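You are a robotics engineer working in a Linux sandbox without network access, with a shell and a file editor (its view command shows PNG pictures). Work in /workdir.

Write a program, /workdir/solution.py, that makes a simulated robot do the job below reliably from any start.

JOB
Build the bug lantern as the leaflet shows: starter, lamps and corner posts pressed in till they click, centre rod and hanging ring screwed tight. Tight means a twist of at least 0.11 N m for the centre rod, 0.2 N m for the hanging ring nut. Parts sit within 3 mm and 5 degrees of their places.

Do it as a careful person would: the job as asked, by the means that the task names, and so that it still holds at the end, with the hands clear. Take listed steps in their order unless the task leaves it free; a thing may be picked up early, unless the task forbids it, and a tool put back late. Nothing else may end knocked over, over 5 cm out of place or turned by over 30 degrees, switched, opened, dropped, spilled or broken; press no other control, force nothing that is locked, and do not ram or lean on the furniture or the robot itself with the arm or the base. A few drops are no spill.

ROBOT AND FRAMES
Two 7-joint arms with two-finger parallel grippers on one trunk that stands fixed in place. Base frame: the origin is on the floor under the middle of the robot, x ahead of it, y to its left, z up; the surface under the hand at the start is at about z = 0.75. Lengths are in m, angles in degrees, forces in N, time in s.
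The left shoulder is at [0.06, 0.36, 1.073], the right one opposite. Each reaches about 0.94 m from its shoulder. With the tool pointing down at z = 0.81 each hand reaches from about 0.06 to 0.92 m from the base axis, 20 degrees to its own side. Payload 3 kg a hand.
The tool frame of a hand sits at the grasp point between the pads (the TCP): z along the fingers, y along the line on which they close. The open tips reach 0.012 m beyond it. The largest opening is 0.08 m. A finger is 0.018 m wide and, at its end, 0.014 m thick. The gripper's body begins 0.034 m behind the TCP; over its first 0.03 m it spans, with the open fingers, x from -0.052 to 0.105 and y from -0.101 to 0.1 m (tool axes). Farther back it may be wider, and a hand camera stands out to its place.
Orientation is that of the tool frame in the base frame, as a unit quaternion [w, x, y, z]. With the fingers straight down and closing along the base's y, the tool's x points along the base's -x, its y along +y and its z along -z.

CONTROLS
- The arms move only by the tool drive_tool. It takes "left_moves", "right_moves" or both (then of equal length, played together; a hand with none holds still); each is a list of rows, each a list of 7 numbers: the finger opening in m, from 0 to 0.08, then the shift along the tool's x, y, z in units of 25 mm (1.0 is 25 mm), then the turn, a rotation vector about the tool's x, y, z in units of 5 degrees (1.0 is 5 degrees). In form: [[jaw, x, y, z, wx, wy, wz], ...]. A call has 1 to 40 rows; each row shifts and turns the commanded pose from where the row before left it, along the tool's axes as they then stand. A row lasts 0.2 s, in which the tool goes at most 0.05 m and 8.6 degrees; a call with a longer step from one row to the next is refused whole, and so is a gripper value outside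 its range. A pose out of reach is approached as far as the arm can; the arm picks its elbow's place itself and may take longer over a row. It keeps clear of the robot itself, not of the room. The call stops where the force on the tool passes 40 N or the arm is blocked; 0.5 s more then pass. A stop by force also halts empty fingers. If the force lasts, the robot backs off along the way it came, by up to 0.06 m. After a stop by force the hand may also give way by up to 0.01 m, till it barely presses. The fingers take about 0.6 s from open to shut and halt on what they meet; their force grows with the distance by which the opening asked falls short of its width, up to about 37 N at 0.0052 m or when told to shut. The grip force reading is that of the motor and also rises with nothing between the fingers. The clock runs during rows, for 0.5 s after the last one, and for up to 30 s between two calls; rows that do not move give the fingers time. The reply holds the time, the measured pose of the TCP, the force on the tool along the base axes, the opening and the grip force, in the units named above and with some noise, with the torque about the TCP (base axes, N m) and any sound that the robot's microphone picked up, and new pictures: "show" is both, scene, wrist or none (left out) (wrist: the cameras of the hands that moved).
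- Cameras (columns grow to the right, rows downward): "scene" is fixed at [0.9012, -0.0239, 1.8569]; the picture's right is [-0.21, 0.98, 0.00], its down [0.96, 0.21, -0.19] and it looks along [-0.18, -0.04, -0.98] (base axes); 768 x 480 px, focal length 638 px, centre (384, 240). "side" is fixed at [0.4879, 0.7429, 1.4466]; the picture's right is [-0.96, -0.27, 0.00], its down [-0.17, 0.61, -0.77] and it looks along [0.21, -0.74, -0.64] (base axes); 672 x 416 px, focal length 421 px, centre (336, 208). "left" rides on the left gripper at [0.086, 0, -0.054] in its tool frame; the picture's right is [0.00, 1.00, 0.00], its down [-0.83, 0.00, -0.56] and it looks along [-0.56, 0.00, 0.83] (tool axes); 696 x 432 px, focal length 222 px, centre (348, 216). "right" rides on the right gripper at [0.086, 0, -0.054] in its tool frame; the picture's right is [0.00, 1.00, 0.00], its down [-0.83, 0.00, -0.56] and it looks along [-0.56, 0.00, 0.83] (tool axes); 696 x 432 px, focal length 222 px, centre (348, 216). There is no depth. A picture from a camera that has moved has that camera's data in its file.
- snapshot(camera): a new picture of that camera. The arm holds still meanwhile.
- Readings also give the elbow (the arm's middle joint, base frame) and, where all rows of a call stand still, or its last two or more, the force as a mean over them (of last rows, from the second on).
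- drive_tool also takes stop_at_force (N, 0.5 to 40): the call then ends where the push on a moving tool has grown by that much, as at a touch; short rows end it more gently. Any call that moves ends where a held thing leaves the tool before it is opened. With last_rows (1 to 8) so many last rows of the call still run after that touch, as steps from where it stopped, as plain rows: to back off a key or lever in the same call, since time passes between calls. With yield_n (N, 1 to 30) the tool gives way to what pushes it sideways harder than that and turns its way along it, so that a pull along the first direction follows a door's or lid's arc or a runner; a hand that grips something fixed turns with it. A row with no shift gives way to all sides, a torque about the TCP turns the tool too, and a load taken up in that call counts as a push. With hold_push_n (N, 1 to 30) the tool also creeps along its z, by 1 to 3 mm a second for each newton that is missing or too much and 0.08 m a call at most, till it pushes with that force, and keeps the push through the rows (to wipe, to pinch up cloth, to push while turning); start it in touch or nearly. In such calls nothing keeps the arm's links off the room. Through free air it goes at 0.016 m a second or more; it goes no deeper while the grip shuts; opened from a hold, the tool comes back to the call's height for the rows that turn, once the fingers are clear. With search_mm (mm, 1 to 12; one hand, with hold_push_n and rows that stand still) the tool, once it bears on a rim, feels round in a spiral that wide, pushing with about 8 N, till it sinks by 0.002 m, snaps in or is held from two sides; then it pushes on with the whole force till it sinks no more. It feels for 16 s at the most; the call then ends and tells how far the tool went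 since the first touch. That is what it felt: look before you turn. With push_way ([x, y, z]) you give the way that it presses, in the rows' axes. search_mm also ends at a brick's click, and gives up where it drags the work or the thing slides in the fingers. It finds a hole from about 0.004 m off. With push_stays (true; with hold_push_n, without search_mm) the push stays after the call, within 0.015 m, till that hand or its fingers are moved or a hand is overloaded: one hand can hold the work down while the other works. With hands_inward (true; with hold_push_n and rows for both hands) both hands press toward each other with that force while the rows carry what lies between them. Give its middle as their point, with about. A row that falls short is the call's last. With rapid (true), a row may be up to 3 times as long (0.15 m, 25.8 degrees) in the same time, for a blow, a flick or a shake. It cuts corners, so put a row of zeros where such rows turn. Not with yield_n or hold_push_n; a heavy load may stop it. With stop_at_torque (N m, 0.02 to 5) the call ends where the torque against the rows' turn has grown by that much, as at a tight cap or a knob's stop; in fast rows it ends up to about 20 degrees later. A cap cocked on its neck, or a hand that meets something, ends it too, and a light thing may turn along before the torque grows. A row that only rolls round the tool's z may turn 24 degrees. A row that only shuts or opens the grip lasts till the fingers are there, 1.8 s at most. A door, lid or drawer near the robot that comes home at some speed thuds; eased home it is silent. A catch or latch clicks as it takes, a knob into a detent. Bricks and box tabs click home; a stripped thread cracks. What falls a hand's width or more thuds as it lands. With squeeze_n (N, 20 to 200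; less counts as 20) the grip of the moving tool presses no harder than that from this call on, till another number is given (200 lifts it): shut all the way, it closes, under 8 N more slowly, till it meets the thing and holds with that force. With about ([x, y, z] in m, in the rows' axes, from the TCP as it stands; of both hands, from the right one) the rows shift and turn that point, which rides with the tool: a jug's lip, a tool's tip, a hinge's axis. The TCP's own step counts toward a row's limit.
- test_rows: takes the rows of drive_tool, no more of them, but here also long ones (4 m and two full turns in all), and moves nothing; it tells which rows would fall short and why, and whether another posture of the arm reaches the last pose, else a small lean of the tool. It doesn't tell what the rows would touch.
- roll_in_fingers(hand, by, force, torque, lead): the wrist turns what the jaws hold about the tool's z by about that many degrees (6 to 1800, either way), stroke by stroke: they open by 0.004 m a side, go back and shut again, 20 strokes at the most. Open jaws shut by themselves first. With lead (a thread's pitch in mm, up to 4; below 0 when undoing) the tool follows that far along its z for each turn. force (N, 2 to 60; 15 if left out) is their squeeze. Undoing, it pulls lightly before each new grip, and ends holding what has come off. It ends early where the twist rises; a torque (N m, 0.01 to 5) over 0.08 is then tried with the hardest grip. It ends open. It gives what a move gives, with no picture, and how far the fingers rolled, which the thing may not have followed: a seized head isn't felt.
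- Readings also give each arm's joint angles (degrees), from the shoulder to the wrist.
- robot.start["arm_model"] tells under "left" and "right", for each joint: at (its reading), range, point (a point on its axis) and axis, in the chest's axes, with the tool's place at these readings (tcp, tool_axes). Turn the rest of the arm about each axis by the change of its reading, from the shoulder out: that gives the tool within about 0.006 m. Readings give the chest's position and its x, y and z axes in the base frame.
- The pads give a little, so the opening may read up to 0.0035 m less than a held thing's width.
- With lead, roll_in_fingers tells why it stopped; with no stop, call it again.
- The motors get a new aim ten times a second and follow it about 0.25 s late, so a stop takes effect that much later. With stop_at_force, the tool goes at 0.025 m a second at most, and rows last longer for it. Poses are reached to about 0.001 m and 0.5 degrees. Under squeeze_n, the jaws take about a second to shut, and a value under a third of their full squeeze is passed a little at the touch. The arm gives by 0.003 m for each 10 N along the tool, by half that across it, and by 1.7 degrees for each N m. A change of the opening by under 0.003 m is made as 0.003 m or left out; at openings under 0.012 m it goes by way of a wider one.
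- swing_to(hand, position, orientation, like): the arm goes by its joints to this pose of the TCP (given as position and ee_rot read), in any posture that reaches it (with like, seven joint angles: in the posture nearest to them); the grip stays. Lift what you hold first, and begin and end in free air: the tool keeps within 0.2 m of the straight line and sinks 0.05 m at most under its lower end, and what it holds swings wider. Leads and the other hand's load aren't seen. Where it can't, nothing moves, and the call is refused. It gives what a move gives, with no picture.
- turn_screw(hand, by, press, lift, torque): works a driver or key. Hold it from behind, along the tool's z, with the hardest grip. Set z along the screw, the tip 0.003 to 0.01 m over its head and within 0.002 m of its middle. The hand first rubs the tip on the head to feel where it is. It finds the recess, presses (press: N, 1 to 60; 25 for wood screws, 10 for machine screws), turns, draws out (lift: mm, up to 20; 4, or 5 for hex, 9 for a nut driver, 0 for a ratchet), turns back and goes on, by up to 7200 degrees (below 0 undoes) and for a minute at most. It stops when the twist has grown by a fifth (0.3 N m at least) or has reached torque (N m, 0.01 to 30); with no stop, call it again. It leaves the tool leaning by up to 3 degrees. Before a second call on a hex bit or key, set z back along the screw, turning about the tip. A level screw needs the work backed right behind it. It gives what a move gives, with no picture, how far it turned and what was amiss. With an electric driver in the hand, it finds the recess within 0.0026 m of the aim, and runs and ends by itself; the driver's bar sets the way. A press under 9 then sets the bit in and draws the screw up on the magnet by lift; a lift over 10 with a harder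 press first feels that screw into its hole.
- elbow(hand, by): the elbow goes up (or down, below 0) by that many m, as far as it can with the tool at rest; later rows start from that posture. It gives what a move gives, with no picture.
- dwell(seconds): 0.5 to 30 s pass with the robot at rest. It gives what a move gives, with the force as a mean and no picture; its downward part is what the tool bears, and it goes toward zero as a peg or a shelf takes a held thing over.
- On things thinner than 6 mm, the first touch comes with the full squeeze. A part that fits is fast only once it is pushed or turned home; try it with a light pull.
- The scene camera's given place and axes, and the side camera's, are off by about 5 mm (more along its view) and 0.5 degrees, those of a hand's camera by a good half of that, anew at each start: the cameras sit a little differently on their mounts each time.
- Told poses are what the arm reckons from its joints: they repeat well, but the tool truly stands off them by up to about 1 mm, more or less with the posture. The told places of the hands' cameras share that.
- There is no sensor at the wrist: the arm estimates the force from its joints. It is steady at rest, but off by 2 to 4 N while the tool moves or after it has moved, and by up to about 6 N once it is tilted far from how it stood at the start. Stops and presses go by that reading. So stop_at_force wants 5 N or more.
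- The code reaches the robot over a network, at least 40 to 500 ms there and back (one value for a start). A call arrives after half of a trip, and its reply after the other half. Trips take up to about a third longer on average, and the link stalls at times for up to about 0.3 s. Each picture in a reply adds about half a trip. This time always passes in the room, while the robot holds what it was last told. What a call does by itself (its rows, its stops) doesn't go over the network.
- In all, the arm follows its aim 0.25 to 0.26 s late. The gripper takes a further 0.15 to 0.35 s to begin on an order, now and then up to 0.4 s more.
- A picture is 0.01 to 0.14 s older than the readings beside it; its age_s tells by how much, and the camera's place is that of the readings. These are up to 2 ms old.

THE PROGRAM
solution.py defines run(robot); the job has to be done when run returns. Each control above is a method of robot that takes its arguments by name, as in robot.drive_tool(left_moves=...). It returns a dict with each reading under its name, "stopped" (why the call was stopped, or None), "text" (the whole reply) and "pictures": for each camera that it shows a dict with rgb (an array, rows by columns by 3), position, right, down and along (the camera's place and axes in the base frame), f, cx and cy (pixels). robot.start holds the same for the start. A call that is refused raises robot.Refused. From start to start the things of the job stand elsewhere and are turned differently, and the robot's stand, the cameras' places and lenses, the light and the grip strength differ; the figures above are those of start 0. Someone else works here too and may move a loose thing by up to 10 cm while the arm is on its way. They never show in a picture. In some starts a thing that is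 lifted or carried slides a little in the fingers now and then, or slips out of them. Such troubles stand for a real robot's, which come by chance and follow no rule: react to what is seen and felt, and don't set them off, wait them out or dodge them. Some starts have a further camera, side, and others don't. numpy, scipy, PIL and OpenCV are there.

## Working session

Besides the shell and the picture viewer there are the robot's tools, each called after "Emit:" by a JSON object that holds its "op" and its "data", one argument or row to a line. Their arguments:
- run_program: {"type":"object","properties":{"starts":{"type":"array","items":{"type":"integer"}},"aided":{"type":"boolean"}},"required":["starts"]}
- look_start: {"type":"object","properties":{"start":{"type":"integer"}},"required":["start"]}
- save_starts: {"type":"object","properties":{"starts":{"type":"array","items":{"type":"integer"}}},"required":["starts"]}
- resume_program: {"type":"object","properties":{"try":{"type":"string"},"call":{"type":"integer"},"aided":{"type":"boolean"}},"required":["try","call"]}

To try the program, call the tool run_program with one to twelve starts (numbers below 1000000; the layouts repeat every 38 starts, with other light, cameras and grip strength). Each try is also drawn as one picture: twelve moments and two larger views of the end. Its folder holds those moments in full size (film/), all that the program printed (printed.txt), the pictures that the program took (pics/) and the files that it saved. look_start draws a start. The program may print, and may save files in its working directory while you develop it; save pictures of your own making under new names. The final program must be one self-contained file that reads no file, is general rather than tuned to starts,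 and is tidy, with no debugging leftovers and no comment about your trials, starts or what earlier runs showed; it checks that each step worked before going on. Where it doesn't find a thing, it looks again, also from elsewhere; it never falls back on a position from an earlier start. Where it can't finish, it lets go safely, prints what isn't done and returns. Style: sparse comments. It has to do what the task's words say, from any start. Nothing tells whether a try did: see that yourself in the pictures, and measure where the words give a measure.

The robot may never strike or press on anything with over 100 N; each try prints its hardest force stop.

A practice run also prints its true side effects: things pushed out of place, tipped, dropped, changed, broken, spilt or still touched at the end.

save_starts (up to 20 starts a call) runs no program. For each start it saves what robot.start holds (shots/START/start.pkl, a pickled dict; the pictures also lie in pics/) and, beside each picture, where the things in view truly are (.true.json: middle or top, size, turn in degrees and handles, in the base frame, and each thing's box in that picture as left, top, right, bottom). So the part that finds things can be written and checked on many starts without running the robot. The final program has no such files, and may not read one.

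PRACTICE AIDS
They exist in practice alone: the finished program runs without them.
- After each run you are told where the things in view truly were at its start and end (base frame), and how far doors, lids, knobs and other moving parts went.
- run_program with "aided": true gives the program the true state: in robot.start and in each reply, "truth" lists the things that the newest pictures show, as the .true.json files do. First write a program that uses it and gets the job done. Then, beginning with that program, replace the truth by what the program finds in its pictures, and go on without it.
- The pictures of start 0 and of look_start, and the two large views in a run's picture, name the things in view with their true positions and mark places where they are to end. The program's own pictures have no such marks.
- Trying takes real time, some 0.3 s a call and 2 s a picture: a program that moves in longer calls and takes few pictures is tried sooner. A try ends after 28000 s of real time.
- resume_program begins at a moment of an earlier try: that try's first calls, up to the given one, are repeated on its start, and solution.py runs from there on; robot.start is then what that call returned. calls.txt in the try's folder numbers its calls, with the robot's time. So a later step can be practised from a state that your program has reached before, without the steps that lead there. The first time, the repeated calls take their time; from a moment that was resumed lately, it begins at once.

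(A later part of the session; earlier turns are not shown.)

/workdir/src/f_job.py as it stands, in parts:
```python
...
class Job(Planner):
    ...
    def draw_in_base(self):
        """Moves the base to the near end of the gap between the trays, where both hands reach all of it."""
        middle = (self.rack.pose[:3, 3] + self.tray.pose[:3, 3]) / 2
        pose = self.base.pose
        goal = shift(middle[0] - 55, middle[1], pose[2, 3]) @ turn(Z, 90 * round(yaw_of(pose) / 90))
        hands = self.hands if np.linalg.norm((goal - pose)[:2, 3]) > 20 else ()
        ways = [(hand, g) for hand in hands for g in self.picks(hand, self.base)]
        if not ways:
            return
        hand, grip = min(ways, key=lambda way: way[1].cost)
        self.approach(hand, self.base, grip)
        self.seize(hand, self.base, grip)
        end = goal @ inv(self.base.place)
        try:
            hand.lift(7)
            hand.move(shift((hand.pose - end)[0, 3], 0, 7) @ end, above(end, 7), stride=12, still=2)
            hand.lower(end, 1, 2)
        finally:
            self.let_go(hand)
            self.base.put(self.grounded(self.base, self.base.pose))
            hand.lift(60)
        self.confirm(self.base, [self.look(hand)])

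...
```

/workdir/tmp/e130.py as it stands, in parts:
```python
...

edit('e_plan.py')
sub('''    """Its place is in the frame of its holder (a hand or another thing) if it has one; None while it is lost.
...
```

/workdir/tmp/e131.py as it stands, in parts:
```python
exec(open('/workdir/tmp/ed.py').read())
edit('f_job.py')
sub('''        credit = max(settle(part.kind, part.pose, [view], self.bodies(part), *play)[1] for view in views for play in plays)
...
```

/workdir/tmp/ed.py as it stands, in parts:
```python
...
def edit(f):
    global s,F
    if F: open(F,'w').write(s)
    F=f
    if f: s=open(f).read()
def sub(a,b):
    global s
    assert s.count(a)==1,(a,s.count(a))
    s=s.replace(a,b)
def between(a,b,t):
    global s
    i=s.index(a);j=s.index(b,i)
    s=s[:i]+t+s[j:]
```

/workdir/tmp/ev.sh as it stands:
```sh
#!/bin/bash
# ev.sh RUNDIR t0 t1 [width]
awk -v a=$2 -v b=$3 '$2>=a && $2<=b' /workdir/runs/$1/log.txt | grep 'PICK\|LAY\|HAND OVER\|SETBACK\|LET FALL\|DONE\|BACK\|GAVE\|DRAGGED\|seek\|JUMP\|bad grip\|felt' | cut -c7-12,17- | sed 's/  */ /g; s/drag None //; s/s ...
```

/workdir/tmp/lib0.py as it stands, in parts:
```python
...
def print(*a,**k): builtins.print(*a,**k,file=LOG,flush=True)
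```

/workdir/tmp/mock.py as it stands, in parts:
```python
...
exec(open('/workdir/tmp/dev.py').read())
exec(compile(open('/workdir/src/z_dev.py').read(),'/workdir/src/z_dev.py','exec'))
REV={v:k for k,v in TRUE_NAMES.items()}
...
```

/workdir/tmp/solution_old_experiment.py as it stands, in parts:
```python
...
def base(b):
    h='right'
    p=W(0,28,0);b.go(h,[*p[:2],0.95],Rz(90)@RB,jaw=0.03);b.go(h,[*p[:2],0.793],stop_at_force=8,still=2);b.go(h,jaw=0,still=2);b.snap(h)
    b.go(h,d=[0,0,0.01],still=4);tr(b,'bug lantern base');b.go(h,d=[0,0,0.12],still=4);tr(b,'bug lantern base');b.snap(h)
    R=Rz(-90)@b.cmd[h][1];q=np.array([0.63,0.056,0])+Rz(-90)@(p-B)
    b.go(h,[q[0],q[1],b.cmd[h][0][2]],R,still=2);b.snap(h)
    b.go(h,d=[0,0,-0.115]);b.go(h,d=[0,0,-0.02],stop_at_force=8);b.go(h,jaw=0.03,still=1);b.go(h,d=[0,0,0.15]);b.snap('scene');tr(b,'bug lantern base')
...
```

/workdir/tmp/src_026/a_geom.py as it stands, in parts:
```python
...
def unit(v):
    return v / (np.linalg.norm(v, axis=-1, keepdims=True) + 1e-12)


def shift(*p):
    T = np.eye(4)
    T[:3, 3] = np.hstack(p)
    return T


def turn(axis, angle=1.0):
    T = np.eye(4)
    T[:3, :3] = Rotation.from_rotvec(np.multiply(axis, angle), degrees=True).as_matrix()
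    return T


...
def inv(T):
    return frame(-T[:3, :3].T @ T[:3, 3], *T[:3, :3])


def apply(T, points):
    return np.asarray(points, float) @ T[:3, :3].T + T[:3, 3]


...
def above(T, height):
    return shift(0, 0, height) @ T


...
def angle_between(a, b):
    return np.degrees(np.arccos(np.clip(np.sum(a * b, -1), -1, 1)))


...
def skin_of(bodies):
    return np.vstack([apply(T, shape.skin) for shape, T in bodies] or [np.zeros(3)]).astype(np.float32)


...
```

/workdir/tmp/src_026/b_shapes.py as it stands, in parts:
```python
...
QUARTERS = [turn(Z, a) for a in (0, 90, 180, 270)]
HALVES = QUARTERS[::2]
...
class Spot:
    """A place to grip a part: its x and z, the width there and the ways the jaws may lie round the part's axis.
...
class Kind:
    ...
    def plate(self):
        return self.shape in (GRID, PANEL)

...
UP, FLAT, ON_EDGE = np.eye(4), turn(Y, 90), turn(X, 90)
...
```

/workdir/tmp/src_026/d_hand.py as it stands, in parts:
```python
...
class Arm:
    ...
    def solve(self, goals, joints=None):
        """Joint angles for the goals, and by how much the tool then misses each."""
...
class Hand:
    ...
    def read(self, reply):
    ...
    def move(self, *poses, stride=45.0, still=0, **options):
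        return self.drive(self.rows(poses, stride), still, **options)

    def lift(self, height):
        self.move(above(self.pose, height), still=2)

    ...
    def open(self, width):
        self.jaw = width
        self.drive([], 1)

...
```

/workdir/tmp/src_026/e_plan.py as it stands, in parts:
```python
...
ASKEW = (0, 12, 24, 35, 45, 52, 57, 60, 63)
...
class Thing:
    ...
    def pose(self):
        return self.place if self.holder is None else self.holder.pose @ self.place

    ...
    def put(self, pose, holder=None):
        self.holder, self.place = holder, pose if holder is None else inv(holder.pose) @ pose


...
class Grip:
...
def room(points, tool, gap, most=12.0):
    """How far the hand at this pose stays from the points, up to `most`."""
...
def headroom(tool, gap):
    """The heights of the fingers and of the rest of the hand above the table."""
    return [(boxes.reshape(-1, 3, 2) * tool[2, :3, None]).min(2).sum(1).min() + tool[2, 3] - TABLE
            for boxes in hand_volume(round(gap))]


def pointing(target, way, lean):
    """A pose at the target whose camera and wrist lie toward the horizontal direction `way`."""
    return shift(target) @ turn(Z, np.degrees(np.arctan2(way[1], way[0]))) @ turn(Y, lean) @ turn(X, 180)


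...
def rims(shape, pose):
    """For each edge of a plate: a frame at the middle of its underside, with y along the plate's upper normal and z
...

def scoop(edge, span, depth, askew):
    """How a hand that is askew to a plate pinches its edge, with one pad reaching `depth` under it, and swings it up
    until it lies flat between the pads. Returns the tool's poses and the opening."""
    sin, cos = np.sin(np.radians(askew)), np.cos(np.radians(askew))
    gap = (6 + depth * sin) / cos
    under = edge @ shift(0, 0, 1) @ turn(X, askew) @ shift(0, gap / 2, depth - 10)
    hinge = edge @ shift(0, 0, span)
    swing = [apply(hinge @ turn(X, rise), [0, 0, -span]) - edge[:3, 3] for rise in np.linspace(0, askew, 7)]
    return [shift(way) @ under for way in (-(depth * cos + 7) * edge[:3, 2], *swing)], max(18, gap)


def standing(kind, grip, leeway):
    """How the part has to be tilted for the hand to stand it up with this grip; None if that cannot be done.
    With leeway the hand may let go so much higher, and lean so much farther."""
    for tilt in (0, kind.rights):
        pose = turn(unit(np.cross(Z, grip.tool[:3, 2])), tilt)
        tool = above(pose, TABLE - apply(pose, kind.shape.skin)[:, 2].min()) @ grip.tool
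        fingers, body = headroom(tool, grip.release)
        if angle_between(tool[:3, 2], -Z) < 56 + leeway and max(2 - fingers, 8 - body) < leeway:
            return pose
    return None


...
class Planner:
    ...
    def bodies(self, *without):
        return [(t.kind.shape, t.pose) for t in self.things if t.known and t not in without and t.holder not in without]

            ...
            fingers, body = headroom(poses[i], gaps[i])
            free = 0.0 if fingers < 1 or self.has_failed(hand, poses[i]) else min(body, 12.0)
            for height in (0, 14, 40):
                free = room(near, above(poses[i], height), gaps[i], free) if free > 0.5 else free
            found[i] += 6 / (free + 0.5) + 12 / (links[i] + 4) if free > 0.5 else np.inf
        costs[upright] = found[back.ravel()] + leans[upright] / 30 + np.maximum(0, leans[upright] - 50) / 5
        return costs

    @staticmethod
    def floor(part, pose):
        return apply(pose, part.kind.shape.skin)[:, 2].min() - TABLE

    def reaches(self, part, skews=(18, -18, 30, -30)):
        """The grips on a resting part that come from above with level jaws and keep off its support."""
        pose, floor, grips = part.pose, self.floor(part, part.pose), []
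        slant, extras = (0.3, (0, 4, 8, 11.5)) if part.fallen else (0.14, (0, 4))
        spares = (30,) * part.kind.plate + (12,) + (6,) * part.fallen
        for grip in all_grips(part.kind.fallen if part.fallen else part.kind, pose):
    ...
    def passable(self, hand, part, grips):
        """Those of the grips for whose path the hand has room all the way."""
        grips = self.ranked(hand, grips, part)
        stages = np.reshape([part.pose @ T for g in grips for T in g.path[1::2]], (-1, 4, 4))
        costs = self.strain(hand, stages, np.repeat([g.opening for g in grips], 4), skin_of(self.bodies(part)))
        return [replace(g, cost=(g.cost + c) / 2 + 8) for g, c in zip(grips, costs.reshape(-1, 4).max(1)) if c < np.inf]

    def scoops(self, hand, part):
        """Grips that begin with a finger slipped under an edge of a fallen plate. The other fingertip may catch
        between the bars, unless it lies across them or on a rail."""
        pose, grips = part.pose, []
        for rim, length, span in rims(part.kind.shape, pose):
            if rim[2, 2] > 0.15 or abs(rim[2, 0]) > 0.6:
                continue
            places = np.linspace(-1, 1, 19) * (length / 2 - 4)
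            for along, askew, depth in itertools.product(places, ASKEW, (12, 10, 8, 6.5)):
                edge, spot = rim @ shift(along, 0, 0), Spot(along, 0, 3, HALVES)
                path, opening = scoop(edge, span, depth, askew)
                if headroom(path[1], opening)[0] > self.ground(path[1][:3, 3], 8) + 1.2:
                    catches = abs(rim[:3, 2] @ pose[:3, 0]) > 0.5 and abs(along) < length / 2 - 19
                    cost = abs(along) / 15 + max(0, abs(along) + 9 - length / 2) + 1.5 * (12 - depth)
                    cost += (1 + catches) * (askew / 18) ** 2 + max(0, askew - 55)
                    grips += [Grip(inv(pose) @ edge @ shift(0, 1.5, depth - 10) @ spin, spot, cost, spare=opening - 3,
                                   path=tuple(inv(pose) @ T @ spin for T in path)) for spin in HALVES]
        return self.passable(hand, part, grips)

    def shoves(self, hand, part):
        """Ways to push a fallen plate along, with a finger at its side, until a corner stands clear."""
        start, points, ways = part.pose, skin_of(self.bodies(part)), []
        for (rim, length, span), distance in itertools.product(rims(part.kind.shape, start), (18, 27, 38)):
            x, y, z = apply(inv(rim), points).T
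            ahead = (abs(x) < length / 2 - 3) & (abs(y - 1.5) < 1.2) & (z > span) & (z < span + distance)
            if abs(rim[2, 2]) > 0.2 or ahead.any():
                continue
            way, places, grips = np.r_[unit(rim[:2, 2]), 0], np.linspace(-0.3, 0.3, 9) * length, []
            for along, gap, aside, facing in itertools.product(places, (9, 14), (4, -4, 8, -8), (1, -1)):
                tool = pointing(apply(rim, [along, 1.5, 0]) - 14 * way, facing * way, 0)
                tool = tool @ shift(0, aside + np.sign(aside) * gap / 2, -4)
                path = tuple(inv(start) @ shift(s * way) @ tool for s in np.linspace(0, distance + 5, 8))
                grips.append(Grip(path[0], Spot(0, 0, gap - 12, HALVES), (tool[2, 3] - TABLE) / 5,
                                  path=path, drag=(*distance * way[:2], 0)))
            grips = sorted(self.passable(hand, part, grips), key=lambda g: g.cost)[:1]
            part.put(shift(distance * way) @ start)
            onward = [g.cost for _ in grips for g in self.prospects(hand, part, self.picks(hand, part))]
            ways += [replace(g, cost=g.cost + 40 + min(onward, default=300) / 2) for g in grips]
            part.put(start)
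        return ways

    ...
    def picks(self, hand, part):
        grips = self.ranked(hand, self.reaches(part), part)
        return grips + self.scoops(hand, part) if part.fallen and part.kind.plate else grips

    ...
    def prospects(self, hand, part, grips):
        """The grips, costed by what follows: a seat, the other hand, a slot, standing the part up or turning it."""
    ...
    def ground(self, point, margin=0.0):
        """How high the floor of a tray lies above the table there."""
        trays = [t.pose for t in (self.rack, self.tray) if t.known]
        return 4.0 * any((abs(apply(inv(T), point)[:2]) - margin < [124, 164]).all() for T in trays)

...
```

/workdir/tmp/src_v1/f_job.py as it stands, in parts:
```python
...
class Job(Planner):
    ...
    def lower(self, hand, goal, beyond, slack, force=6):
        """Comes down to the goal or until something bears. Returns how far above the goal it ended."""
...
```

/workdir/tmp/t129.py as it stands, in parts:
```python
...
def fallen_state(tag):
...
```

Emit:
{"op": "run_program", "data": {
  "starts": [1012,1015,1018,1020]
}}

```text
start 1012: the program ran to its end; ended at 549 s after 259 calls; force stops 0; side effects: none; picture: runs/026_start1012/film.png
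truly, at the start (base frame, m): bug lantern base middle [0.689, 0.053, 0.773], turned -85.0 degrees; guard panel middle [0.668, 0.458, 0.806], turned 0.0 degrees; guard panel middle [0.668, 0.408, 0.806], turned 0.0 degrees; guard panel middle [0.668, 0.358, 0.806], turned 0.0 degrees; guard panel middle [0.668, 0.308, 0.806], turned 0.0 degrees; wire grid middle [0.668, 0.254, 0.804], turned 0.0 degrees; wire grid middle [0.668, 0.204, 0.804], turned 0.0 degrees; lantern roof middle [0.685, -0.162, 0.772], turned 0.0 degrees; corner post middle [0.795, 0.21, 0.814], turned 0.0 degrees; corner post middle [0.795, 0.29, 0.814], turned 0.0 degrees; corner post middle [0.795, 0.37, 0.814], turned 0.0 degrees; corner post middle [0.795, 0.45, 0.814], turned 0.0 degrees; violet lamp middle [0.756, -0.415, 0.758], turned -177.0 degrees; violet lamp middle [0.915, -0.233, 0.758], turned -72.0 degrees; lamp starter middle [0.62, -0.355, 0.771], turned 0.0 degrees; centre rod middle [0.805, -0.275, 0.834], turned 0.0 degrees
truly, at the end (base frame, m): bug lantern base middle [0.655, 0.047, 0.773], turned -90.0 degrees; guard panel middle [0.668, 0.458, 0.806], turned 0.0 degrees; guard panel middle [0.668, 0.408, 0.806], turned 0.0 degrees; guard panel middle [0.668, 0.358, 0.806], turned 0.0 degrees; guard panel middle [0.668, 0.308, 0.806], turned 0.0 degrees; wire grid middle [0.668, 0.254, 0.804], turned 0.0 degrees; wire grid middle [0.668, 0.204, 0.804], turned 0.0 degrees; lantern roof middle [0.685, -0.162, 0.772], turned 0.0 degrees; corner post middle [0.795, 0.21, 0.814], turned 0.0 degrees; corner post middle [0.795, 0.29, 0.814], turned 0.0 degrees; corner post middle [0.795, 0.37, 0.814], turned 0.0 degrees; corner post middle [0.795, 0.45, 0.814], turned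 0.0 degrees; violet lamp middle [0.756, -0.415, 0.758], turned -177.0 degrees; violet lamp middle [0.915, -0.233, 0.758], turned -72.0 degrees; lamp starter middle [0.62, -0.355, 0.771], turned 0.0 degrees; centre rod middle [0.655, 0.047, 0.86], turned 60.0 degrees

start 1015: the program ran to its end; ended at 475 s after 258 calls; force stops 0; side effects: none; picture: runs/026_start1015/film.png
truly, at the start (base frame, m): bug lantern base middle [0.693, -0.004, 0.773], turned -81.0 degrees; guard panel middle [0.668, 0.408, 0.806], turned 0.0 degrees; guard panel middle [0.668, 0.358, 0.806], turned 0.0 degrees; guard panel middle [0.668, 0.308, 0.806], turned 0.0 degrees; guard panel middle [0.668, 0.258, 0.806], turned 0.0 degrees; wire grid middle [0.668, 0.204, 0.804], turned 0.0 degrees; wire grid middle [0.668, 0.154, 0.804], turned 0.0 degrees; lantern roof middle [0.685, -0.212, 0.772], turned 0.0 degrees; corner post middle [0.795, 0.16, 0.814], turned 0.0 degrees; corner post middle [0.795, 0.24, 0.814], turned 0.0 degrees; corner post middle [0.795, 0.32, 0.814], turned 0.0 degrees; corner post middle [0.795, 0.4, 0.814], turned 0.0 degrees; violet lamp middle [0.874, -0.292, 0.802], turned 94.0 degrees; violet lamp middle [0.909, -0.395, 0.758], turned 102.0 degrees; lamp starter middle [0.62, -0.405, 0.771], turned 0.0 degrees; centre rod middle [0.805, -0.325, 0.834], turned 0.0 degrees
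truly, at the end (base frame, m): bug lantern base middle [0.657, 0.002, 0.773], turned -92.0 degrees; guard panel middle [0.668, 0.408, 0.806], turned 0.0 degrees; guard panel middle [0.668, 0.358, 0.806], turned 0.0 degrees; guard panel middle [0.668, 0.308, 0.806], turned 0.0 degrees; guard panel middle [0.668, 0.258, 0.806], turned 0.0 degrees; wire grid middle [0.668, 0.204, 0.804], turned 0.0 degrees; wire grid middle [0.668, 0.154, 0.804], turned 0.0 degrees; lantern roof middle [0.685, -0.212, 0.772], turned 0.0 degrees; corner post middle [0.795, 0.16, 0.814], turned 0.0 degrees; corner post middle [0.795, 0.24, 0.814], turned 0.0 degrees; corner post middle [0.795, 0.32, 0.814], turned 0.0 degrees; corner post middle [0.795, 0.4, 0.814], turned 0.0 degrees; violet lamp middle [0.874, -0.292, 0.802], turned 94.0 degrees; violet lamp middle [0.909, -0.395, 0.758], turned 102.0 degrees; lamp starter middle [0.62, -0.405, 0.771], turned 0.0 degrees; centre rod middle [0.657, 0.002, 0.86], turned 58.0 degrees

start 1018: the program ran to its end; ended at 527 s after 284 calls; force stops 0; side effects: none; picture: runs/026_start1018/film.png
truly, at the start (base frame, m): bug lantern base middle [0.771, 0.097, 0.773], turned -91.0 degrees; guard panel middle [0.668, 0.508, 0.806], turned 0.0 degrees; guard panel middle [0.668, 0.458, 0.806], turned 0.0 degrees; guard panel middle [0.668, 0.408, 0.806], turned 0.0 degrees; guard panel middle [0.668, 0.358, 0.806], turned 0.0 degrees; wire grid middle [0.668, 0.304, 0.804], turned 0.0 degrees; wire grid middle [0.668, 0.254, 0.804], turned 0.0 degrees; lantern roof middle [0.677, -0.112, 0.772], turned 5.0 degrees; corner post middle [0.795, 0.26, 0.814], turned 0.0 degrees; corner post middle [0.795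, 0.34, 0.814], turned 0.0 degrees; corner post middle [0.795, 0.42, 0.814], turned 0.0 degrees; corner post middle [0.795, 0.5, 0.814], turned 0.0 degrees; violet lamp middle [0.895, -0.343, 0.758], turned 31.0 degrees; violet lamp middle [0.89, -0.168, 0.758], turned 83.0 degrees; lamp starter middle [0.628, -0.31, 0.771], turned 5.0 degrees; centre rod middle [0.806, -0.215, 0.834], turned 5.0 degrees
truly, at the end (base frame, m): bug lantern base middle [0.653, 0.099, 0.773], turned -91.0 degrees; guard panel middle [0.668, 0.508, 0.806], turned 0.0 degrees; guard panel middle [0.668, 0.458, 0.806], turned 0.0 degrees; guard panel middle [0.668, 0.408, 0.806], turned 0.0 degrees; guard panel middle [0.668, 0.358, 0.806], turned 0.0 degrees; wire grid middle [0.668, 0.304, 0.804], turned 0.0 degrees; wire grid middle [0.668, 0.254, 0.804], turned 0.0 degrees; lantern roof middle [0.682, -0.116, 0.772], turned 5.0 degrees; corner post middle [0.795, 0.26, 0.814], turned 0.0 degrees; corner post middle [0.795, 0.34, 0.814], turned 0.0 degrees; corner post middle [0.795, 0.42, 0.814], turned 0.0 degrees; corner post middle [0.795, 0.5, 0.814], turned 0.0 degrees; violet lamp middle [0.895, -0.343, 0.758], turned 31.0 degrees; violet lamp middle [0.89, -0.168, 0.758], turned 83.0 degrees; lamp starter middle [0.638, -0.316, 0.771], turned 6.0 degrees; centre rod middle [0.653, 0.099, 0.86], turned 58.0 degrees

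start 1020: the program ran to its end; ended at 702 s after 291 calls; force stops 0; side effects: bl ring is still touched; picture: runs/026_start1020/film.png
truly, at the start (base frame, m): bug lantern base middle [0.702, 0.044, 0.773], turned -97.0 degrees; guard panel middle [0.668, 0.458, 0.806], turned 0.0 degrees; guard panel middle [0.668, 0.408, 0.806], turned 0.0 degrees; guard panel middle [0.668, 0.358, 0.806], turned 0.0 degrees; guard panel middle [0.668, 0.308, 0.806], turned 0.0 degrees; wire grid middle [0.668, 0.254, 0.804], turned 0.0 degrees; wire grid middle [0.668, 0.204, 0.804], turned 0.0 degrees; lantern roof middle [0.675, -0.171, 0.772], turned 2.0 degrees; corner post middle [0.795, 0.21, 0.814], turned 0.0 degrees; corner post middle [0.795, 0.29, 0.814], turned 0.0 degrees; corner post middle [0.795, 0.37, 0.814], turned 0.0 degrees; corner post middle [0.795, 0.45, 0.814], turned 0.0 degrees; violet lamp middle [0.912, -0.301, 0.758], turned 81.0 degrees; violet lamp middle [0.766, -0.344, 0.806], turned -37.0 degrees; lamp starter middle [0.617, -0.367, 0.771], turned 2.0 degrees; centre rod middle [0.799, -0.28, 0.834], turned 2.0 degrees
truly, at the end (base frame, m): bug lantern base middle [0.654, 0.042, 0.773], turned -96.0 degrees; guard panel middle [0.668, 0.458, 0.806], turned 0.0 degrees; guard panel middle [0.668, 0.408, 0.806], turned 0.0 degrees; guard panel middle [0.668, 0.358, 0.806], turned 0.0 degrees; guard panel middle [0.668, 0.308, 0.806], turned 0.0 degrees; wire grid middle [0.668, 0.254, 0.804], turned 0.0 degrees; wire grid middle [0.668, 0.204, 0.804], turned 0.0 degrees; lantern roof middle [0.675, -0.172, 0.772], turned 2.0 degrees; corner post middle [0.795, 0.21, 0.814], turned 0.0 degrees; corner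 post middle [0.795, 0.29, 0.814], turned 0.0 degrees; corner post middle [0.795, 0.37, 0.814], turned 0.0 degrees; corner post middle [0.795, 0.45, 0.814], turned 0.0 degrees; violet lamp middle [0.912, -0.301, 0.758], turned 81.0 degrees; violet lamp middle [0.766, -0.344, 0.806], turned -37.0 degrees; lamp starter middle [0.617, -0.367, 0.771], turned 2.0 degrees; centre rod middle [0.654, 0.042, 0.86], turned 53.0 degrees
```

```bash
cd /workdir; for n in 1012 1015 1018 1020; do echo == $n; grep -A14 "PICK base" runs/026_start$n/log.txt | grep "#2[2-6]" | sed "s/{'left_mean.*//; s/{'right_mean.*//; s/q \[[^]]*\]//" | cut -c7-150 | head -4; tmp/ev.sh 026_start$n 240 900 170 | grep -v seek; grep "line up\|lowered" runs/026_start$n/log.txt | tail -3 | cut -c7-80; done; cat /tmp/b0.txt /tmp/b1.txt | awk '{print}' | grep -c .
```

```text
== 1012
   69   28     #22 l drive 3  [690.   25.7 798.3]  F [-0.5, 0.1, -12.6] T [-0.44, -0.27, -0.01] gap 67.8/42  
   72   28     #23 l drive 6  [655.9  21.2 806.5]  F [0.4, 0.1, -12.0] T [-0.23, -0.2, 0.04] gap 67.8/42  
   73   28     #24 l drive 1 {'stop_at_force': 6} [654.9  20.5 795.9]  F [-1.0, 2.4, -5.2] T [-0.25, 0.65, 0.11] gap 67.8/42  
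   74   28     #25 l drive 1  [654.7  20.2 795. ]  F [-0.5, -0.8, 0.5] T [0.2, -0.27, 0.04] gap 72.6/0  
 308 PICK centre rod right spot(0,102,w18.4) at [0 0 102] along [0 -71 -71] x [0 -71 71] cost 6.3 lean 45 [64 41 -31 102 -50 22 -78]
 334 PICK hanging ring right spot(0,11,w24) at [-6.9 0 10.9] along [97 0 26] x [26 0 -97] cost 37.6 lean 14 [-1 40 8 114 11 15 -45]
 340 SETBACK: the hanging ring lies otherwise than it seemed to
 343 PICK hanging ring right spot(0,11,w24) at [-1.1 0 11 ] along [100 -2 -0] x [0 0 -100] cost 52.1 lean 0 [6 42 0 105 0 32 -39]
 349 SETBACK: the hanging ring lies otherwise than it seemed to
 352 PICK hanging ring right spot(0,11,w24) at [-7 -0.7 11 ] along [96 10 26] x [26 3 -97] cost 39.0 lean 15 [-4 40 10 112 15 18 -62]
 362 HAND OVER hanging ring right spot(0,45,w4.4) at [0 0 45] along [0 0 -100] x [0 100 0] cost 3.6 [671.4 31.2 1060.3] z[34 72 61] yaw 55.2
 408 DONE hanging ring
 413 PICK hanging ring left spot(0,45,w4.4) at [0 0 45] along [0 0 -100] x [0 -100 0] cost 4.4 lean 0 [48 28 -24 95 13 59 110]
  175   31   lowered -0.6
  397   39   line up [ -0.5   0.  -24.2] 0.9
  402   39   lowered 0.3
== 1015
   68   33     #22 l drive 3  [696.8 -33.  798.9]  F [-2.0, -0.6, -12.7] T [-0.3, -0.34, -0.03] gap 67.6/42  
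   70   33     #23 l drive 8  [657.3 -28.6 808. ]  F [1.1, -0.6, -11.4] T [-0.23, 0.08, 0.06] gap 67.6/42  
   71   33     #24 l drive 1 {'stop_at_force': 6} [656.8 -29.4 796.5]  F [0.2, -0.4, -12.8] T [-0.27, 0.14, -0.09] gap 67.6/42  
   72   33     #25 l drive 1  [656.9 -29.5 796.8]  F [1.1, 0.8, 0.4] T [0.14, 0.13, 0.11] gap 72.8/0  
 278 PICK centre rod right spot(0,102,w18.4) at [0 0 102] along [0 -71 -71] x [0 -71 71] cost 6.2 lean 45 [64 39 -35 108 -55 18 -74]
 301 PICK hanging ring right spot(0,11,w24) at [-3 0.1 11 ] along [97 -4 26] x [26 -1 -97] cost 35.7 lean 15 [-14 35 11 121 21 27 -109]
 306 SETBACK: the hanging ring lies otherwise than it seemed to
 308 PICK hanging ring right spot(0,11,w24) at [-5.2 -1.1 11 ] along [98 21 -0] x [0 0 -100] cost 36.1 lean 0 [-2 33 0 122 0 25 -86]
 317 HAND OVER hanging ring right spot(0,45,w4.4) at [0 0 45] along [0 0 -100] x [0 100 0] cost 3.6 [680 -18.3 1058.3] z[0 71 71] yaw 73.4
 355 DONE hanging ring
 359 PICK hanging ring left spot(0,45,w4.4) at [0 0 45] along [0 0 -100] x [0 -100 0] cost 4.4 lean 0 [53 34 -27 88 16 62 110]
  165   36   lowered 0.9
  347   40   line up [ -0.6   0.1 -22.9] 1.9
  350   40   lowered -0.1
== 1018
   69   32     #22 l drive 3  [770.   68.9 798.7]  F [2.1, 0.3, -12.9] T [-0.33, 0.14, -0.06] gap 67.7/42  
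   72   32     #23 l drive 13  [689.9  72.1 808.6]  F [0.1, 0.3, 1.0] T [0.11, -0.14, -0.07] gap 25.8/0 stopped in row 8 (left hand): the held t
   73   32     #24 l drive 1  [690.2  72.3 808.9]  F [0.4, 0.4, -0.2] T [0.0, -0.06, 0.06] gap 72.8/0  
   75   32     #25 l drive 4  [689.9  72.4 868.6]  F [0.7, 0.6, -0.4] T [-0.01, -0.17, -0.18] gap 72.8/0  
 323 PICK centre rod right spot(0,102,w18.4) at [0 0 102] along [35 -61 -71] x [35 -61 71] cost 6.0 lean 45 [66 47 -35 105 -25 -7 -123]
 345 PICK hanging ring right spot(0,11,w24) at [-3 0.1 11 ] along [97 -3 26] x [26 -1 -97] cost 38.7 lean 15 [-7 51 26 90 -36 59 -200]
 351 SETBACK: the hanging ring lies otherwise than it seemed to
 353 PICK hanging ring right spot(0,11,w24) at [-3 0.5 11 ] along [95 -16 26] x [26 -4 -97] cost 42.1 lean 14 [-8 52 27 91 -38 58 -200]
 361 HAND OVER hanging ring right spot(0,45,w4.4) at [0 0 45] along [0 0 -100] x [0 100 0] cost 3.6 [580 79.3 1061.8] z[0 79 61] yaw 105.4
 406 DONE hanging ring
 411 PICK hanging ring right spot(0,45,w4.4) at [0 0 45] along [0 0 -100] x [0 -100 0] cost 3.6 lean 0 [38 42 0 69 0 69 -81]
  396   39   line up [  0.5  -0.4 -26.6] 3.0
  397   40   line up [ -0.6  -0.2 -12.3] 0.4
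  400   40   lowered -0.3
== 1020
 240 PICK centre rod right spot(0,134,w5) at [0 0 134] along [0 0 -100] x [-87 -50 0] cost 4.6 lean 0 [6 46 0 76 0 57 -26]
 271 DONE centre rod
 276 PICK centre rod right spot(0,134,w5) at [0 0 134] along [0 0 -100] x [50 -87 0] cost 2.7 lean 0 [35 39 0 85 0 57 -86]
 396 PICK centre rod right spot(0,102,w18.4) at [0 0 102] along [0 -71 -71] x [0 -71 71] cost 6.2 lean 45 [66 41 -34 104 -51 18 -78]
 427 PICK centre rod right spot(0,102,w18.4) at [0 0 102] along [61 -35 -71] x [61 -35 71] cost 5.6 lean 45 [66 41 -34 104 -51 18 -78]
 445 PICK hanging ring right spot(0,23.4,w46.8) at [-3.8 4.1 23 ] along [50 -87 0] x [-87 -50 0] cost 58.8 lean 14 [16 66 -5 62 -7 42 -153]
 472 SETBACK: the hanging ring had moved
 476 PICK hanging ring right spot(0,23.4,w46.8) at [-6.1 2 22.9] along [87 -50 0] x [-50 -87 0] cost 58.1 lean 12 [15 70 -4 55 -5 46 -157]
 490 LAY hanging ring [660.4 -377.5 766.1] z[69 72 4] yaw 130.1
 495 SETBACK: the right hand stopped in row 4 (right hand): the held thing left the tool; the commanded pose is now the measured one
 522 PICK hanging ring right spot(0,23.4,w46.8) at [7 3.6 25.3] along [-71 -71 -0] x [-71 71 -0] cost 63.3 lean 22 [18 68 -10 58 -16 52 53]
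 571 SETBACK: the hanging ring lies otherwise than it seemed to
 580 PICK hanging ring right spot(0,11,w24) at [12.1 3.6 12.4] along [-93 -28 -26] x [-25 -7 97] cost 65.5 lean 9 [5 68 3 55 5 52 -60]
 630 LAY hanging ring [700.6 -366.4 766.1] z[-96 26 6] yaw -95.8
 652 PICK hanging ring right spot(0,11,w24) at [-4.4 -3 11 ] along [83 56 -0] x [0 0 -100] cost 36.4 lean 0 [-1 40 0 108 0 32 -164]
 670 HAND OVER hanging ring right spot(0,45,w4.4) at [0 0 45] along [0 0 -100] x [0 100 0] cost 3.6 [587.7 28.7 1058.2] z[-30 64 71] yaw 71.5
  260   68   line up [  0.1  -0.6 -26.2] 0.5
  264   68   lowered 1.0
84
```

```bash
cd /workdir; python3 - <<'EOF'
import os
os.chdir('/workdir/src')
exec(open('/workdir/tmp/ed.py').read())
edit('f_job.py')
sub("""            hand.lift(7)
            hand.move(shift((hand.pose - end)[0, 3], 0, 7) @ end, above(end, 7), stride=12, still=2)
            hand.lower(end, 1, 2)
""","""            hand.lift(4)
            hand.move(shift((hand.pose - end)[0, 3], 0, 3) @ end, above(end, 3), stride=12, still=2)
            hand.lower(end, 2, 2)
""")
edit(None)
EOF
cat /tmp/b0.txt /tmp/b1.txt | sed 's/\. / /g; s/\.\]/]/g; s/  */ /g' > /tmp/ball.txt; awk '{for(i=1;i<=NF;i++) if($i~/^(NONE|shove|scoop|pick)$/) c[$i]++} END{for(k in c) print k,c[k]}' /tmp/ball.txt; grep "NONE\|shove" /tmp/ball.txt; echo; grep scoop /tmp/ball.txt | awk '{print $1,$(NF-3),$(NF-1)}' | tr '\n' ';'
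```

```text
NONE 10
pick 54
shove 2
scoop 18
24_18_grid1 mid [ -48 -158 16] n [ -0 -24 97] z [-13 -96 -24] shove 202 lean 0 11s
24_19_panel0 mid [-36 185 8] n [-1 14 99] z [ -3 99 -14] NONE None 1s
24_25_panel0 mid [-44 190 8] n [-1 16 99] z [ 1 99 -16] NONE None 1s
24_26_grid1 mid [ -31 -152 19] n [ -0 -27 96] z [ -0 -96 -27] shove 202 lean 0 12s
24_31_grid1 mid [-26 -45 49] n [ -0 -86 50] z [-1 50 86] NONE None 3s
24_17_grid1 mid [ -5 -148 16] n [ -0 -25 97] z [ 10 -96 -25] NONE None 2s
24_18_grid0 mid [ -40 -178 27] n [-3 50 87] z [ 6 -86 50] NONE None 4s
24_20_grid0 mid [ -62 -178 25] n [-3 45 89] z [ 2 -89 45] NONE None 3s
24_20_panel2 mid [-45 186 9] n [-0 23 97] z [ -0 97 -23] NONE None 2s
24_22_grid1 mid [ -28 -152 15] n [ -0 -26 96] z [ 4 -96 -26] NONE None 3s
24_24_grid1 mid [-45 -41 48] n [ -0 -89 46] z [-0 46 89] NONE None 2s
24_25_grid1 mid [-23 -44 48] n [ 0 -86 50] z [ 0 50 86] NONE None 3s

24_17_panel0 13 9;24_18_panel2 42 30;24_20_panel1 13 18;24_22_grid0 13 9;24_22_panel1 30 13;24_24_grid0 23 7;24_24_panel1 39 35;24_28_grid0 13 3;24_30_grid0 14 1;24_31_panel3 13 10;24_16_grid0 14 14;24_18_panel1 13 10;24_22_panel2 42 30;24_26_grid0 45 40;24_26_panel1 38 29;24_28_panel1 14 14;24_30_panel1 13 9;24_31_panel0 13 10;
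```

```bash
cd /workdir/tmp; cat > t130.py <<'EOF'
exec(open('t129.py').read().split("if __name__=='__main__':\n  tags")[0])
for tag in sys.argv[1:]:
    J,p=fallen_state(tag); pose=p.pose; Rk=inv(J.rack.pose)
    print('==',tag,'rack',J.rack.pose[:3,3],'base',apply(Rk,J.base.pose[:3,3]))
    names=[(t.kind.name,skin_of([(t.kind.shape,t.pose)])) for t in J.things if t.known]
    h=J.hands[0]
    for rim,length,span in rims(p.kind.shape,pose):
        res=[]
        for along,askew,depth in itertools.product(np.linspace(-1,1,7)*(length/2-4),(0,24,45,57,63),(8,)):
            edge=rim@shift(along,0,0); path,op=scoop(edge,span,depth,askew)
            T=np.array([path[k] for k in (0,1,7)])
            lean=angle_between(T[0,:3,2],-Z)
            if lean>64: continue
            for spin in HALVES:
                Ts=T@spin
                q,miss=h.arm.solve(Ts)
                worst=min([(room(s,above(t,hh),op),n) for n,s in names for k,t in enumerate(Ts) for hh in ((0,14,40) if k==0 else (0,)) if not (k and n==p.kind.name and len(s)and np.allclose(s.mean(0),apply(pose,p.kind.shape.skin).mean(0),atol=3))]+[(min(headroom(t,op)[0] for t in Ts)-1,'table'),(min(headroom(t,op)[1] for t in Ts),'table/body'),(1-miss.max() if miss.max()>1 else 12,'reach')])
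                res.append((round(worst[0],1),worst[1],round(along),askew,round(lean)))
        res.sort(reverse=True)
        print('  rim',apply(Rk,rim[:3,3]).round(),'in',(100*rim[:3,2]).round(),res[:3])
EOF
OMP_NUM_THREADS=1 python3 t130.py 24_18_grid1 24_17_grid1 24_19_panel0 24_20_panel2 24_18_grid0 > /tmp/o1.txt & OMP_NUM_THREADS=1 python3 t130.py 24_22_grid1 24_25_panel0 24_20_grid0 24_31_grid1 24_24_grid1 > /tmp/o2.txt; wait; cat /tmp/o1.txt /tmp/o2.txt | sed "s/np.float64//g; s/\. / /g; s/  */ /g; s/'//g"
```

```text
== 24_18_grid1 rack [704.9 349.4 749.6] base [ -52.4 -299.3 -0.6]
 rim [ -3 -164 13.] in [-99 12 3.] [(-6.5, rack, -15, 63, 32), (-10.8, corner post, -31, 63, 32), (-11.6, base, 0, 63, 32)]
 rim [ -93 -152 16.] in [ 99 -12 -3.] [((-1.4), table, 0, 63, 29), (-1.4, base, 46, 63, 29), (-3.6, rack, 15, 63, 29)]
 rim [ -41 -110 27.] in [-13 -96 -24.] [(-24.8, guard panel, 41, 63, 13), (-24.8, guard panel, 41, 63, 13), (-25.9, guard panel, 0, 45, 31)]
 rim [ -55 -206 3.] in [13 96 24.] [((-32.9), table/body, 41, 63, 41), ((-32.9), table/body, 41, 63, 41), ((-33.3), table/body, 27, 63, 41)]
== 24_17_grid1 rack [709.7 380.2 750 ] base [ -52 -283.1 -0.1]
 rim [ 40 -143 16.] in [-100 -9 -3.] [(-9.3, corner post, 15, 63, 29), (-10.4, corner post, 15, 63, 29), ((-12.4), reach, 31, 63, 29)]
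 rim [ -50 -152 14.] in [100 9 3.] [(-3.0, rack, 15, 63, 32), (-4.6, base, 46, 63, 32), (-4.9, base, 0, 63, 32)]
 rim [ -10 -100 28.] in [ 10 -96 -25.] [(-23.5, guard panel, 41, 45, 30), (-23.5, guard panel, 41, 45, 30), (-23.6, guard panel, 41, 57, 18)]
 rim [ -0 -196 2.] in [-10 96 25.] [((-34.6), table/body, -41, 63, 42), ((-34.6), table/body, -41, 63, 42), ((-35.0), table/body, -27, 63, 42)]
== 24_19_panel0 rack [709.9 280.7 748.6] base [ -58 -284.2 0.7]
 rim [-96 183 6.] in [100 3 0.] [(-5.9, rack, -48, 63, 28), (-5.9, rack, -48, 63, 28), ((-6.8), table, -32, 63, 28)]
 rim [ 24 187 7.] in [-100 -3 -0.] [(-8.2, rack, 32, 63, 28), (-8.2, rack, 32, 63, 28), ((-9.0), table, 16, 63, 28)]
 rim [-35 134 14.] in [ -3 99 -14.] [(-4.3, rack, 56, 63, 19), (-4.3, rack, 56, 63, 19), (-4.6, rack, 37, 63, 19)]
 rim [-38 236 -1.] in [ 3 -99 14.] [((-27.7), table/body, 56, 63, 35), ((-27.7), table/body, 56, 63, 35), ((-27.7), table/body, 37, 63, 35)]
== 24_20_panel2 rack [725.6 433 751.1] base [ -74.6 -338 -1.1]
 rim [-105 185 8.] in [100 2 0.] [(-2.4, rack, -48, 63, 30), (-2.4, rack, -48, 63, 30), (-3.7, rack, -32, 63, 30)]
 rim [ 15 186 8.] in [-100 -2 -0.] [(-15.5, corner post, 48, 63, 30), (-15.5, corner post, 48, 63, 30), ((-18.3), reach, 32, 63, 30)]
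 rim [-45 135 20.] in [ -2 97 -23.] [(-5.9, rack, 19, 63, 14), (-5.9, rack, 19, 63, 14), (-5.9, rack, 0, 63, 14)]
 rim [-45 236 -4.] in [ 2 -97 23.] [((-37.0), table/body, 56, 63, 40), ((-37.0), table/body, 56, 63, 40), ((-37.1), table/body, 37, 63, 40)]
== 24_18_grid0 rack [710.3 329 749.4] base [ -55.4 -279.4 0.1]
 rim [ -85 -182 26.] in [100 6 -0.] [((-1.0), reach, 0, 63, 39), (-2.8, base, -46, 63, 39), (-2.8, base, -46, 63, 39)]
 rim [ 5 -176 26.] in [-100 -6 0.] [(-15.3, corner post, 46, 63, 40), (-16.0, corner post, 46, 57, 43), (-23.6, corner post, 46, 57, 43)]
 rim [ -43 -135 1.] in [ 6 -86 50.] [((-62.2), table/body, 0, 63, 57), ((-62.2), table/body, 0, 63, 57), ((-62.2), table/body, -14, 63, 57)]
 rim [ -37 -222 51.] in [ -6 86 -50.] [(-1.3, base, 41, 63, 3), (-1.3, base, 41, 63, 3), (-1.3, base, 27, 63, 3)]
== 24_22_grid1 rack [778.1 293.2 750.4] base [ -90 -292.4 -1.6]
 rim [ 17 -149 14.] in [-100 -8 -1.] [((-51.5), reach, -46, 63, 30), ((-51.6), reach, -46, 63, 30), ((-55.9), reach, -31, 63, 30)]
 rim [ -73 -153 13.] in [100 8 1.] [(-3.2, rack, 15, 63, 31), ((-3.7), table, 0, 63, 31), (-5.2, base, 46, 63, 31)]
 rim [ -30 -103 27.] in [ 8 -96 -26.] [(-25.4, guard panel, 41, 45, 30), (-25.4, guard panel, 41, 45, 30), (-25.6, guard panel, 41, 63, 12)]
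 rim [ -26 -199 0.] in [-8 96 26.] [((-36.1), table/body, -14, 63, 42), ((-36.1), table/body, -14, 63, 42), ((-36.3), table/body, 0, 63, 42)]
== 24_25_panel0 rack [710 380.5 749.6] base [ -61.5 -283.6 1 ]
 rim [-104 190 6.] in [100 -1 1.] [(-3.9, rack, -48, 63, 29), (-3.9, rack, -48, 63, 29), (-7.1, rack, -32, 63, 29)]
 rim [ 16 189 7.] in [-100 1 -1.] [(-7.5, rack, 32, 63, 28), (-7.5, rack, 32, 63, 28), (-7.5, rack, 16, 63, 28)]
 rim [-45 139 15.] in [ 1 99 -16.] [(-5.8, rack, -37, 63, 18), (-5.9, rack, -19, 63, 18), (-6.2, rack, 56, 63, 18)]
 rim [-44 241 -2.] in [ -1 -99 16.] [((-28.4), table/body, 56, 63, 36), ((-28.4), table/body, 56, 63, 36), ((-28.6), table/body, 37, 63, 36)]
== 24_20_grid0 rack [725.8 381.7 749.5] base [ -77.3 -285.2 0.1]
 rim [-107 -180 23.] in [100 7 2.] [((-1.3), reach, 0, 63, 38), (-4.7, base, -15, 63, 38), (-4.7, base, -15, 63, 38)]
 rim [ -17 -177 25.] in [-100 -7 -2.] [(-4.2, corner post, 46, 63, 37), (-6.8, corner post, 46, 57, 41), (-7.0, corner post, 31, 63, 37)]
 rim [ -63 -134 1.] in [ 5 -89 45.] [((-56.6), table/body, 41, 63, 54), ((-56.6), table/body, 41, 63, 54), ((-56.8), table/body, 27, 63, 54)]
 rim [ -61 -223 47.] in [ -5 89 -45.] [(-1.6, base, 27, 63, 1), (-1.6, base, 27, 63, 1), (-2.4, base, 27, 57, 6)]
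== 24_31_grid1 rack [710.4 329 749.4] base [ -51.7 -278.4 0.7]
 rim [ 19 -43 48.] in [-100 0 -1.] [(-25.9, corner post, -46, 63, 63), (-25.9, corner post, -46, 63, 63), (-26.2, corner post, 15, 63, 63)]
 rim [-71 -43 48.] in [100 -0 1.] [(-3.5, guard panel, 46, 63, 64), (-4.9, guard panel, 31, 63, 64), (-5.9, wire grid, 15, 63, 64)]
 rim [-26 -69 5.] in [-0 50 86.] []
 rim [-27 -18 91.] in [ 0 -50 -86.] [(2.8, guard panel, -14, 45, 15), (2.8, guard panel, -14, 45, 15), (2.3, guard panel, 41, 57, 27)]
== 24_24_grid1 rack [709.8 337.8 751.1] base [ -51.7 -287 0.8]
 rim [ -0 -40 48.] in [-100 0 -0.] []
 rim [-90 -40 47.] in [100 -0 0.] []
 rim [-45 -63 3.] in [-0 46 89.] []
 rim [-45 -17 92.] in [ 0 -46 -89.] [(1.6, guard panel, 41, 45, 18), (1.6, guard panel, 41, 45, 18), (1.6, guard panel, 27, 45, 18)]
```

```bash
cd /workdir/src; cat > /tmp/e.py <<'EOF'
exec(open('/workdir/tmp/ed.py').read())
edit('e_plan.py')
between("def scoop(edge, span, depth, askew):","def standing(",'''def scoop(edge, span, depth, askew, roll):
    """How a hand that is askew to a plate, and rolled against its edge, pinches that with one pad reaching `depth`
    under it, and swings it up until it lies flat between the pads. Returns the tool's poses and the opening."""
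    sin, cos, wedge = np.sin(np.radians(askew)), np.cos(np.radians(askew)), 9 * abs(np.sin(np.radians(roll)))
    gap = (6 + wedge + depth * sin) / cos
    under = edge @ shift(0, 0, 1) @ turn(Z, roll) @ turn(X, askew) @ shift(0, gap / 2, depth - 10)
    hinge = edge @ shift(0, 0, span)
    swing = [apply(hinge @ turn(X, rise), [0, 0, -span]) - edge[:3, 3] for rise in np.linspace(0, askew, 7)]
    return [shift(way) @ under for way in (-(depth * cos + 7) * edge[:3, 2], *swing)], max(18, gap)


''')
between("    def scoops(self, hand, part):","    @staticmethod\n    def touches",'''    def scoops(self, hand, part):
        """Grips that begin with a finger slipped under an edge of a fallen plate. The other fingertip may catch
        between the bars, unless it lies across them or on a rail."""
        pose, grips = part.pose, []
        for rim, length, span in rims(part.kind.shape, pose):
            if rim[2, 2] > 0.35 or abs(rim[2, 0]) > 0.6:
                continue
            places, rolls = np.linspace(-1, 1, 19) * (length / 2 - 4), {0, -15 * np.clip(round(3 * rim[2, 0]), -1, 1)}
            for along, askew, depth, roll in itertools.product(places, ASKEW, (12, 10, 8, 6.5), rolls):
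                edge, spot = rim @ shift(along, 0, 0), Spot(along, 0, 3, HALVES)
                path, opening = scoop(edge, span, depth, askew, roll)
                if headroom(path[1], opening)[0] > self.ground(path[1][:3, 3], 8) + 1.2:
                    catches = abs(rim[:3, 2] @ pose[:3, 0]) > 0.5 and abs(along) < length / 2 - 19
                    cost = abs(along) / 15 + max(0, abs(along) + 9 - length / 2) + 1.5 * (12 - depth)
                    cost += (1 + catches) * (askew / 18) ** 2 + max(0, askew - 55) + abs(roll)
                    grips += [Grip(inv(pose) @ edge @ shift(0, 1.5, depth - 10) @ spin, spot, cost, spare=opening - 3,
                                   path=tuple(inv(pose) @ T @ spin for T in path)) for spin in HALVES]
        return self.passable(hand, part, grips)

    def shoves(self, hand, part):
        """Ways to push a fallen plate along, with a finger at its side, until a corner stands clear."""
        start, points, ways = part.pose, skin_of(self.bodies(part)), []
        leans = [UP] + [turn([x, y, 0], 18) for x, y in itertools.product((1, 0, -1), repeat=2) if x or y]
        for (rim, length, span), distance in itertools.product(rims(part.kind.shape, start), (18, 28, 38, 48)):
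            x, y, z = apply(inv(rim), points).T
            within = (abs(x) < length / 2 - 3) & (y < 2.7) & (z > 0)
            support = y[within & (z < span)].max(initial=0)
            if abs(rim[2, 2]) > 0.25 or (within & (y > support + 0.5) & (z < span + distance)).any():
                continue
            way, places, grips = np.r_[unit(rim[:2, 2]), 0], np.linspace(-0.3, 0.3, 7) * length, []
            for along, lean, yaw, side in itertools.product(places, leans, QUARTERS, (1, -1)):
                tool = shift(apply(rim, [along, 1.5, 0]) - 14 * way) @ lean @ pointing([0, 0, 0], apply(yaw, way), 0)
                tool = tool @ shift(0, 11 * side, -4)
                path = tuple(inv(start) @ shift(s * way) @ tool for s in np.linspace(0, distance + 5, 8))
                grips.append(Grip(path[0], Spot(0, 0, -3, HALVES), abs(along) / 5, path=path, drag=(*distance * way[:2], 0)))
            grips = sorted(self.passable(hand, part, grips), key=lambda g: g.cost)[:1]
            part.put(shift(distance * way) @ start)
            onward = [g.cost for _ in grips for g in self.prospects(hand, part, self.picks(hand, part))]
            ways += [replace(g, cost=g.cost + 40 + min(onward, default=300) / 2) for g in grips]
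            part.put(start)
        return ways

''')
edit(None)
EOF
python3 /tmp/e.py; grep -n "def turn" -A8 a_geom.py; cd ../tmp; T0="24_18_grid1 24_19_panel0 24_25_panel0 24_26_grid1 24_31_grid1 24_17_grid1"; T1="24_18_grid0 24_20_grid0 24_20_panel2 24_22_grid1 24_24_grid1 24_25_grid1"; export OMP_NUM_THREADS=1; python3 t129.py $T0 > /tmp/o1.txt 2>&1 & python3 t129.py $T1 > /tmp/o2.txt 2>&1; wait; cat /tmp/o1.txt /tmp/o2.txt | sed 's/\. / /g; s/\.\]/]/g; s/  */ /g'
```

```text
35:def turn(axis, angle=1.0):
36-    T = np.eye(4)
37-    T[:3, :3] = Rotation.from_rotvec(np.multiply(axis, angle), degrees=True).as_matrix()
38-    return T
39-
40-
41-def frame(p, x, y, z):
42-    T = shift(p)
43-    T[:3, :3] = np.column_stack([x, y, z])
24_18_grid1 mid [ -48 -158 16] n [ -0 -24 97] z [-13 -96 -24] scoop 47 lean 31 4s
24_19_panel0 mid [-36 185 8] n [-1 14 99] z [ -3 99 -14] shove 202 lean 0 9s
24_25_panel0 mid [-44 190 8] n [-1 16 99] z [ 1 99 -16] shove 73 lean 0 10s
24_26_grid1 mid [ -31 -152 19] n [ -0 -27 96] z [ -0 -96 -27] scoop 46 lean 33 4s
24_31_grid1 mid [-26 -45 49] n [ -0 -86 50] z [-1 50 86] shove 58 lean 18 15s
24_17_grid1 mid [ -5 -148 16] n [ -0 -25 97] z [ 10 -96 -25] scoop 51 lean 31 10s
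24_18_grid0 mid [ -40 -178 27] n [-3 50 87] z [ 6 -86 50] scoop 58 lean 31 44s
24_20_grid0 mid [ -62 -178 25] n [-3 45 89] z [ 2 -89 45] scoop 52 lean 28 39s
24_20_panel2 mid [-45 186 9] n [-0 23 97] z [ -0 97 -23] NONE None 9s
24_22_grid1 mid [ -28 -152 15] n [ -0 -26 96] z [ 4 -96 -26] scoop 48 lean 34 4s
24_24_grid1 mid [-45 -41 48] n [ -0 -89 46] z [-0 46 89] shove 58 lean 18 14s
24_25_grid1 mid [-23 -44 48] n [ 0 -86 50] z [ 0 50 86] shove 58 lean 18 13s
```

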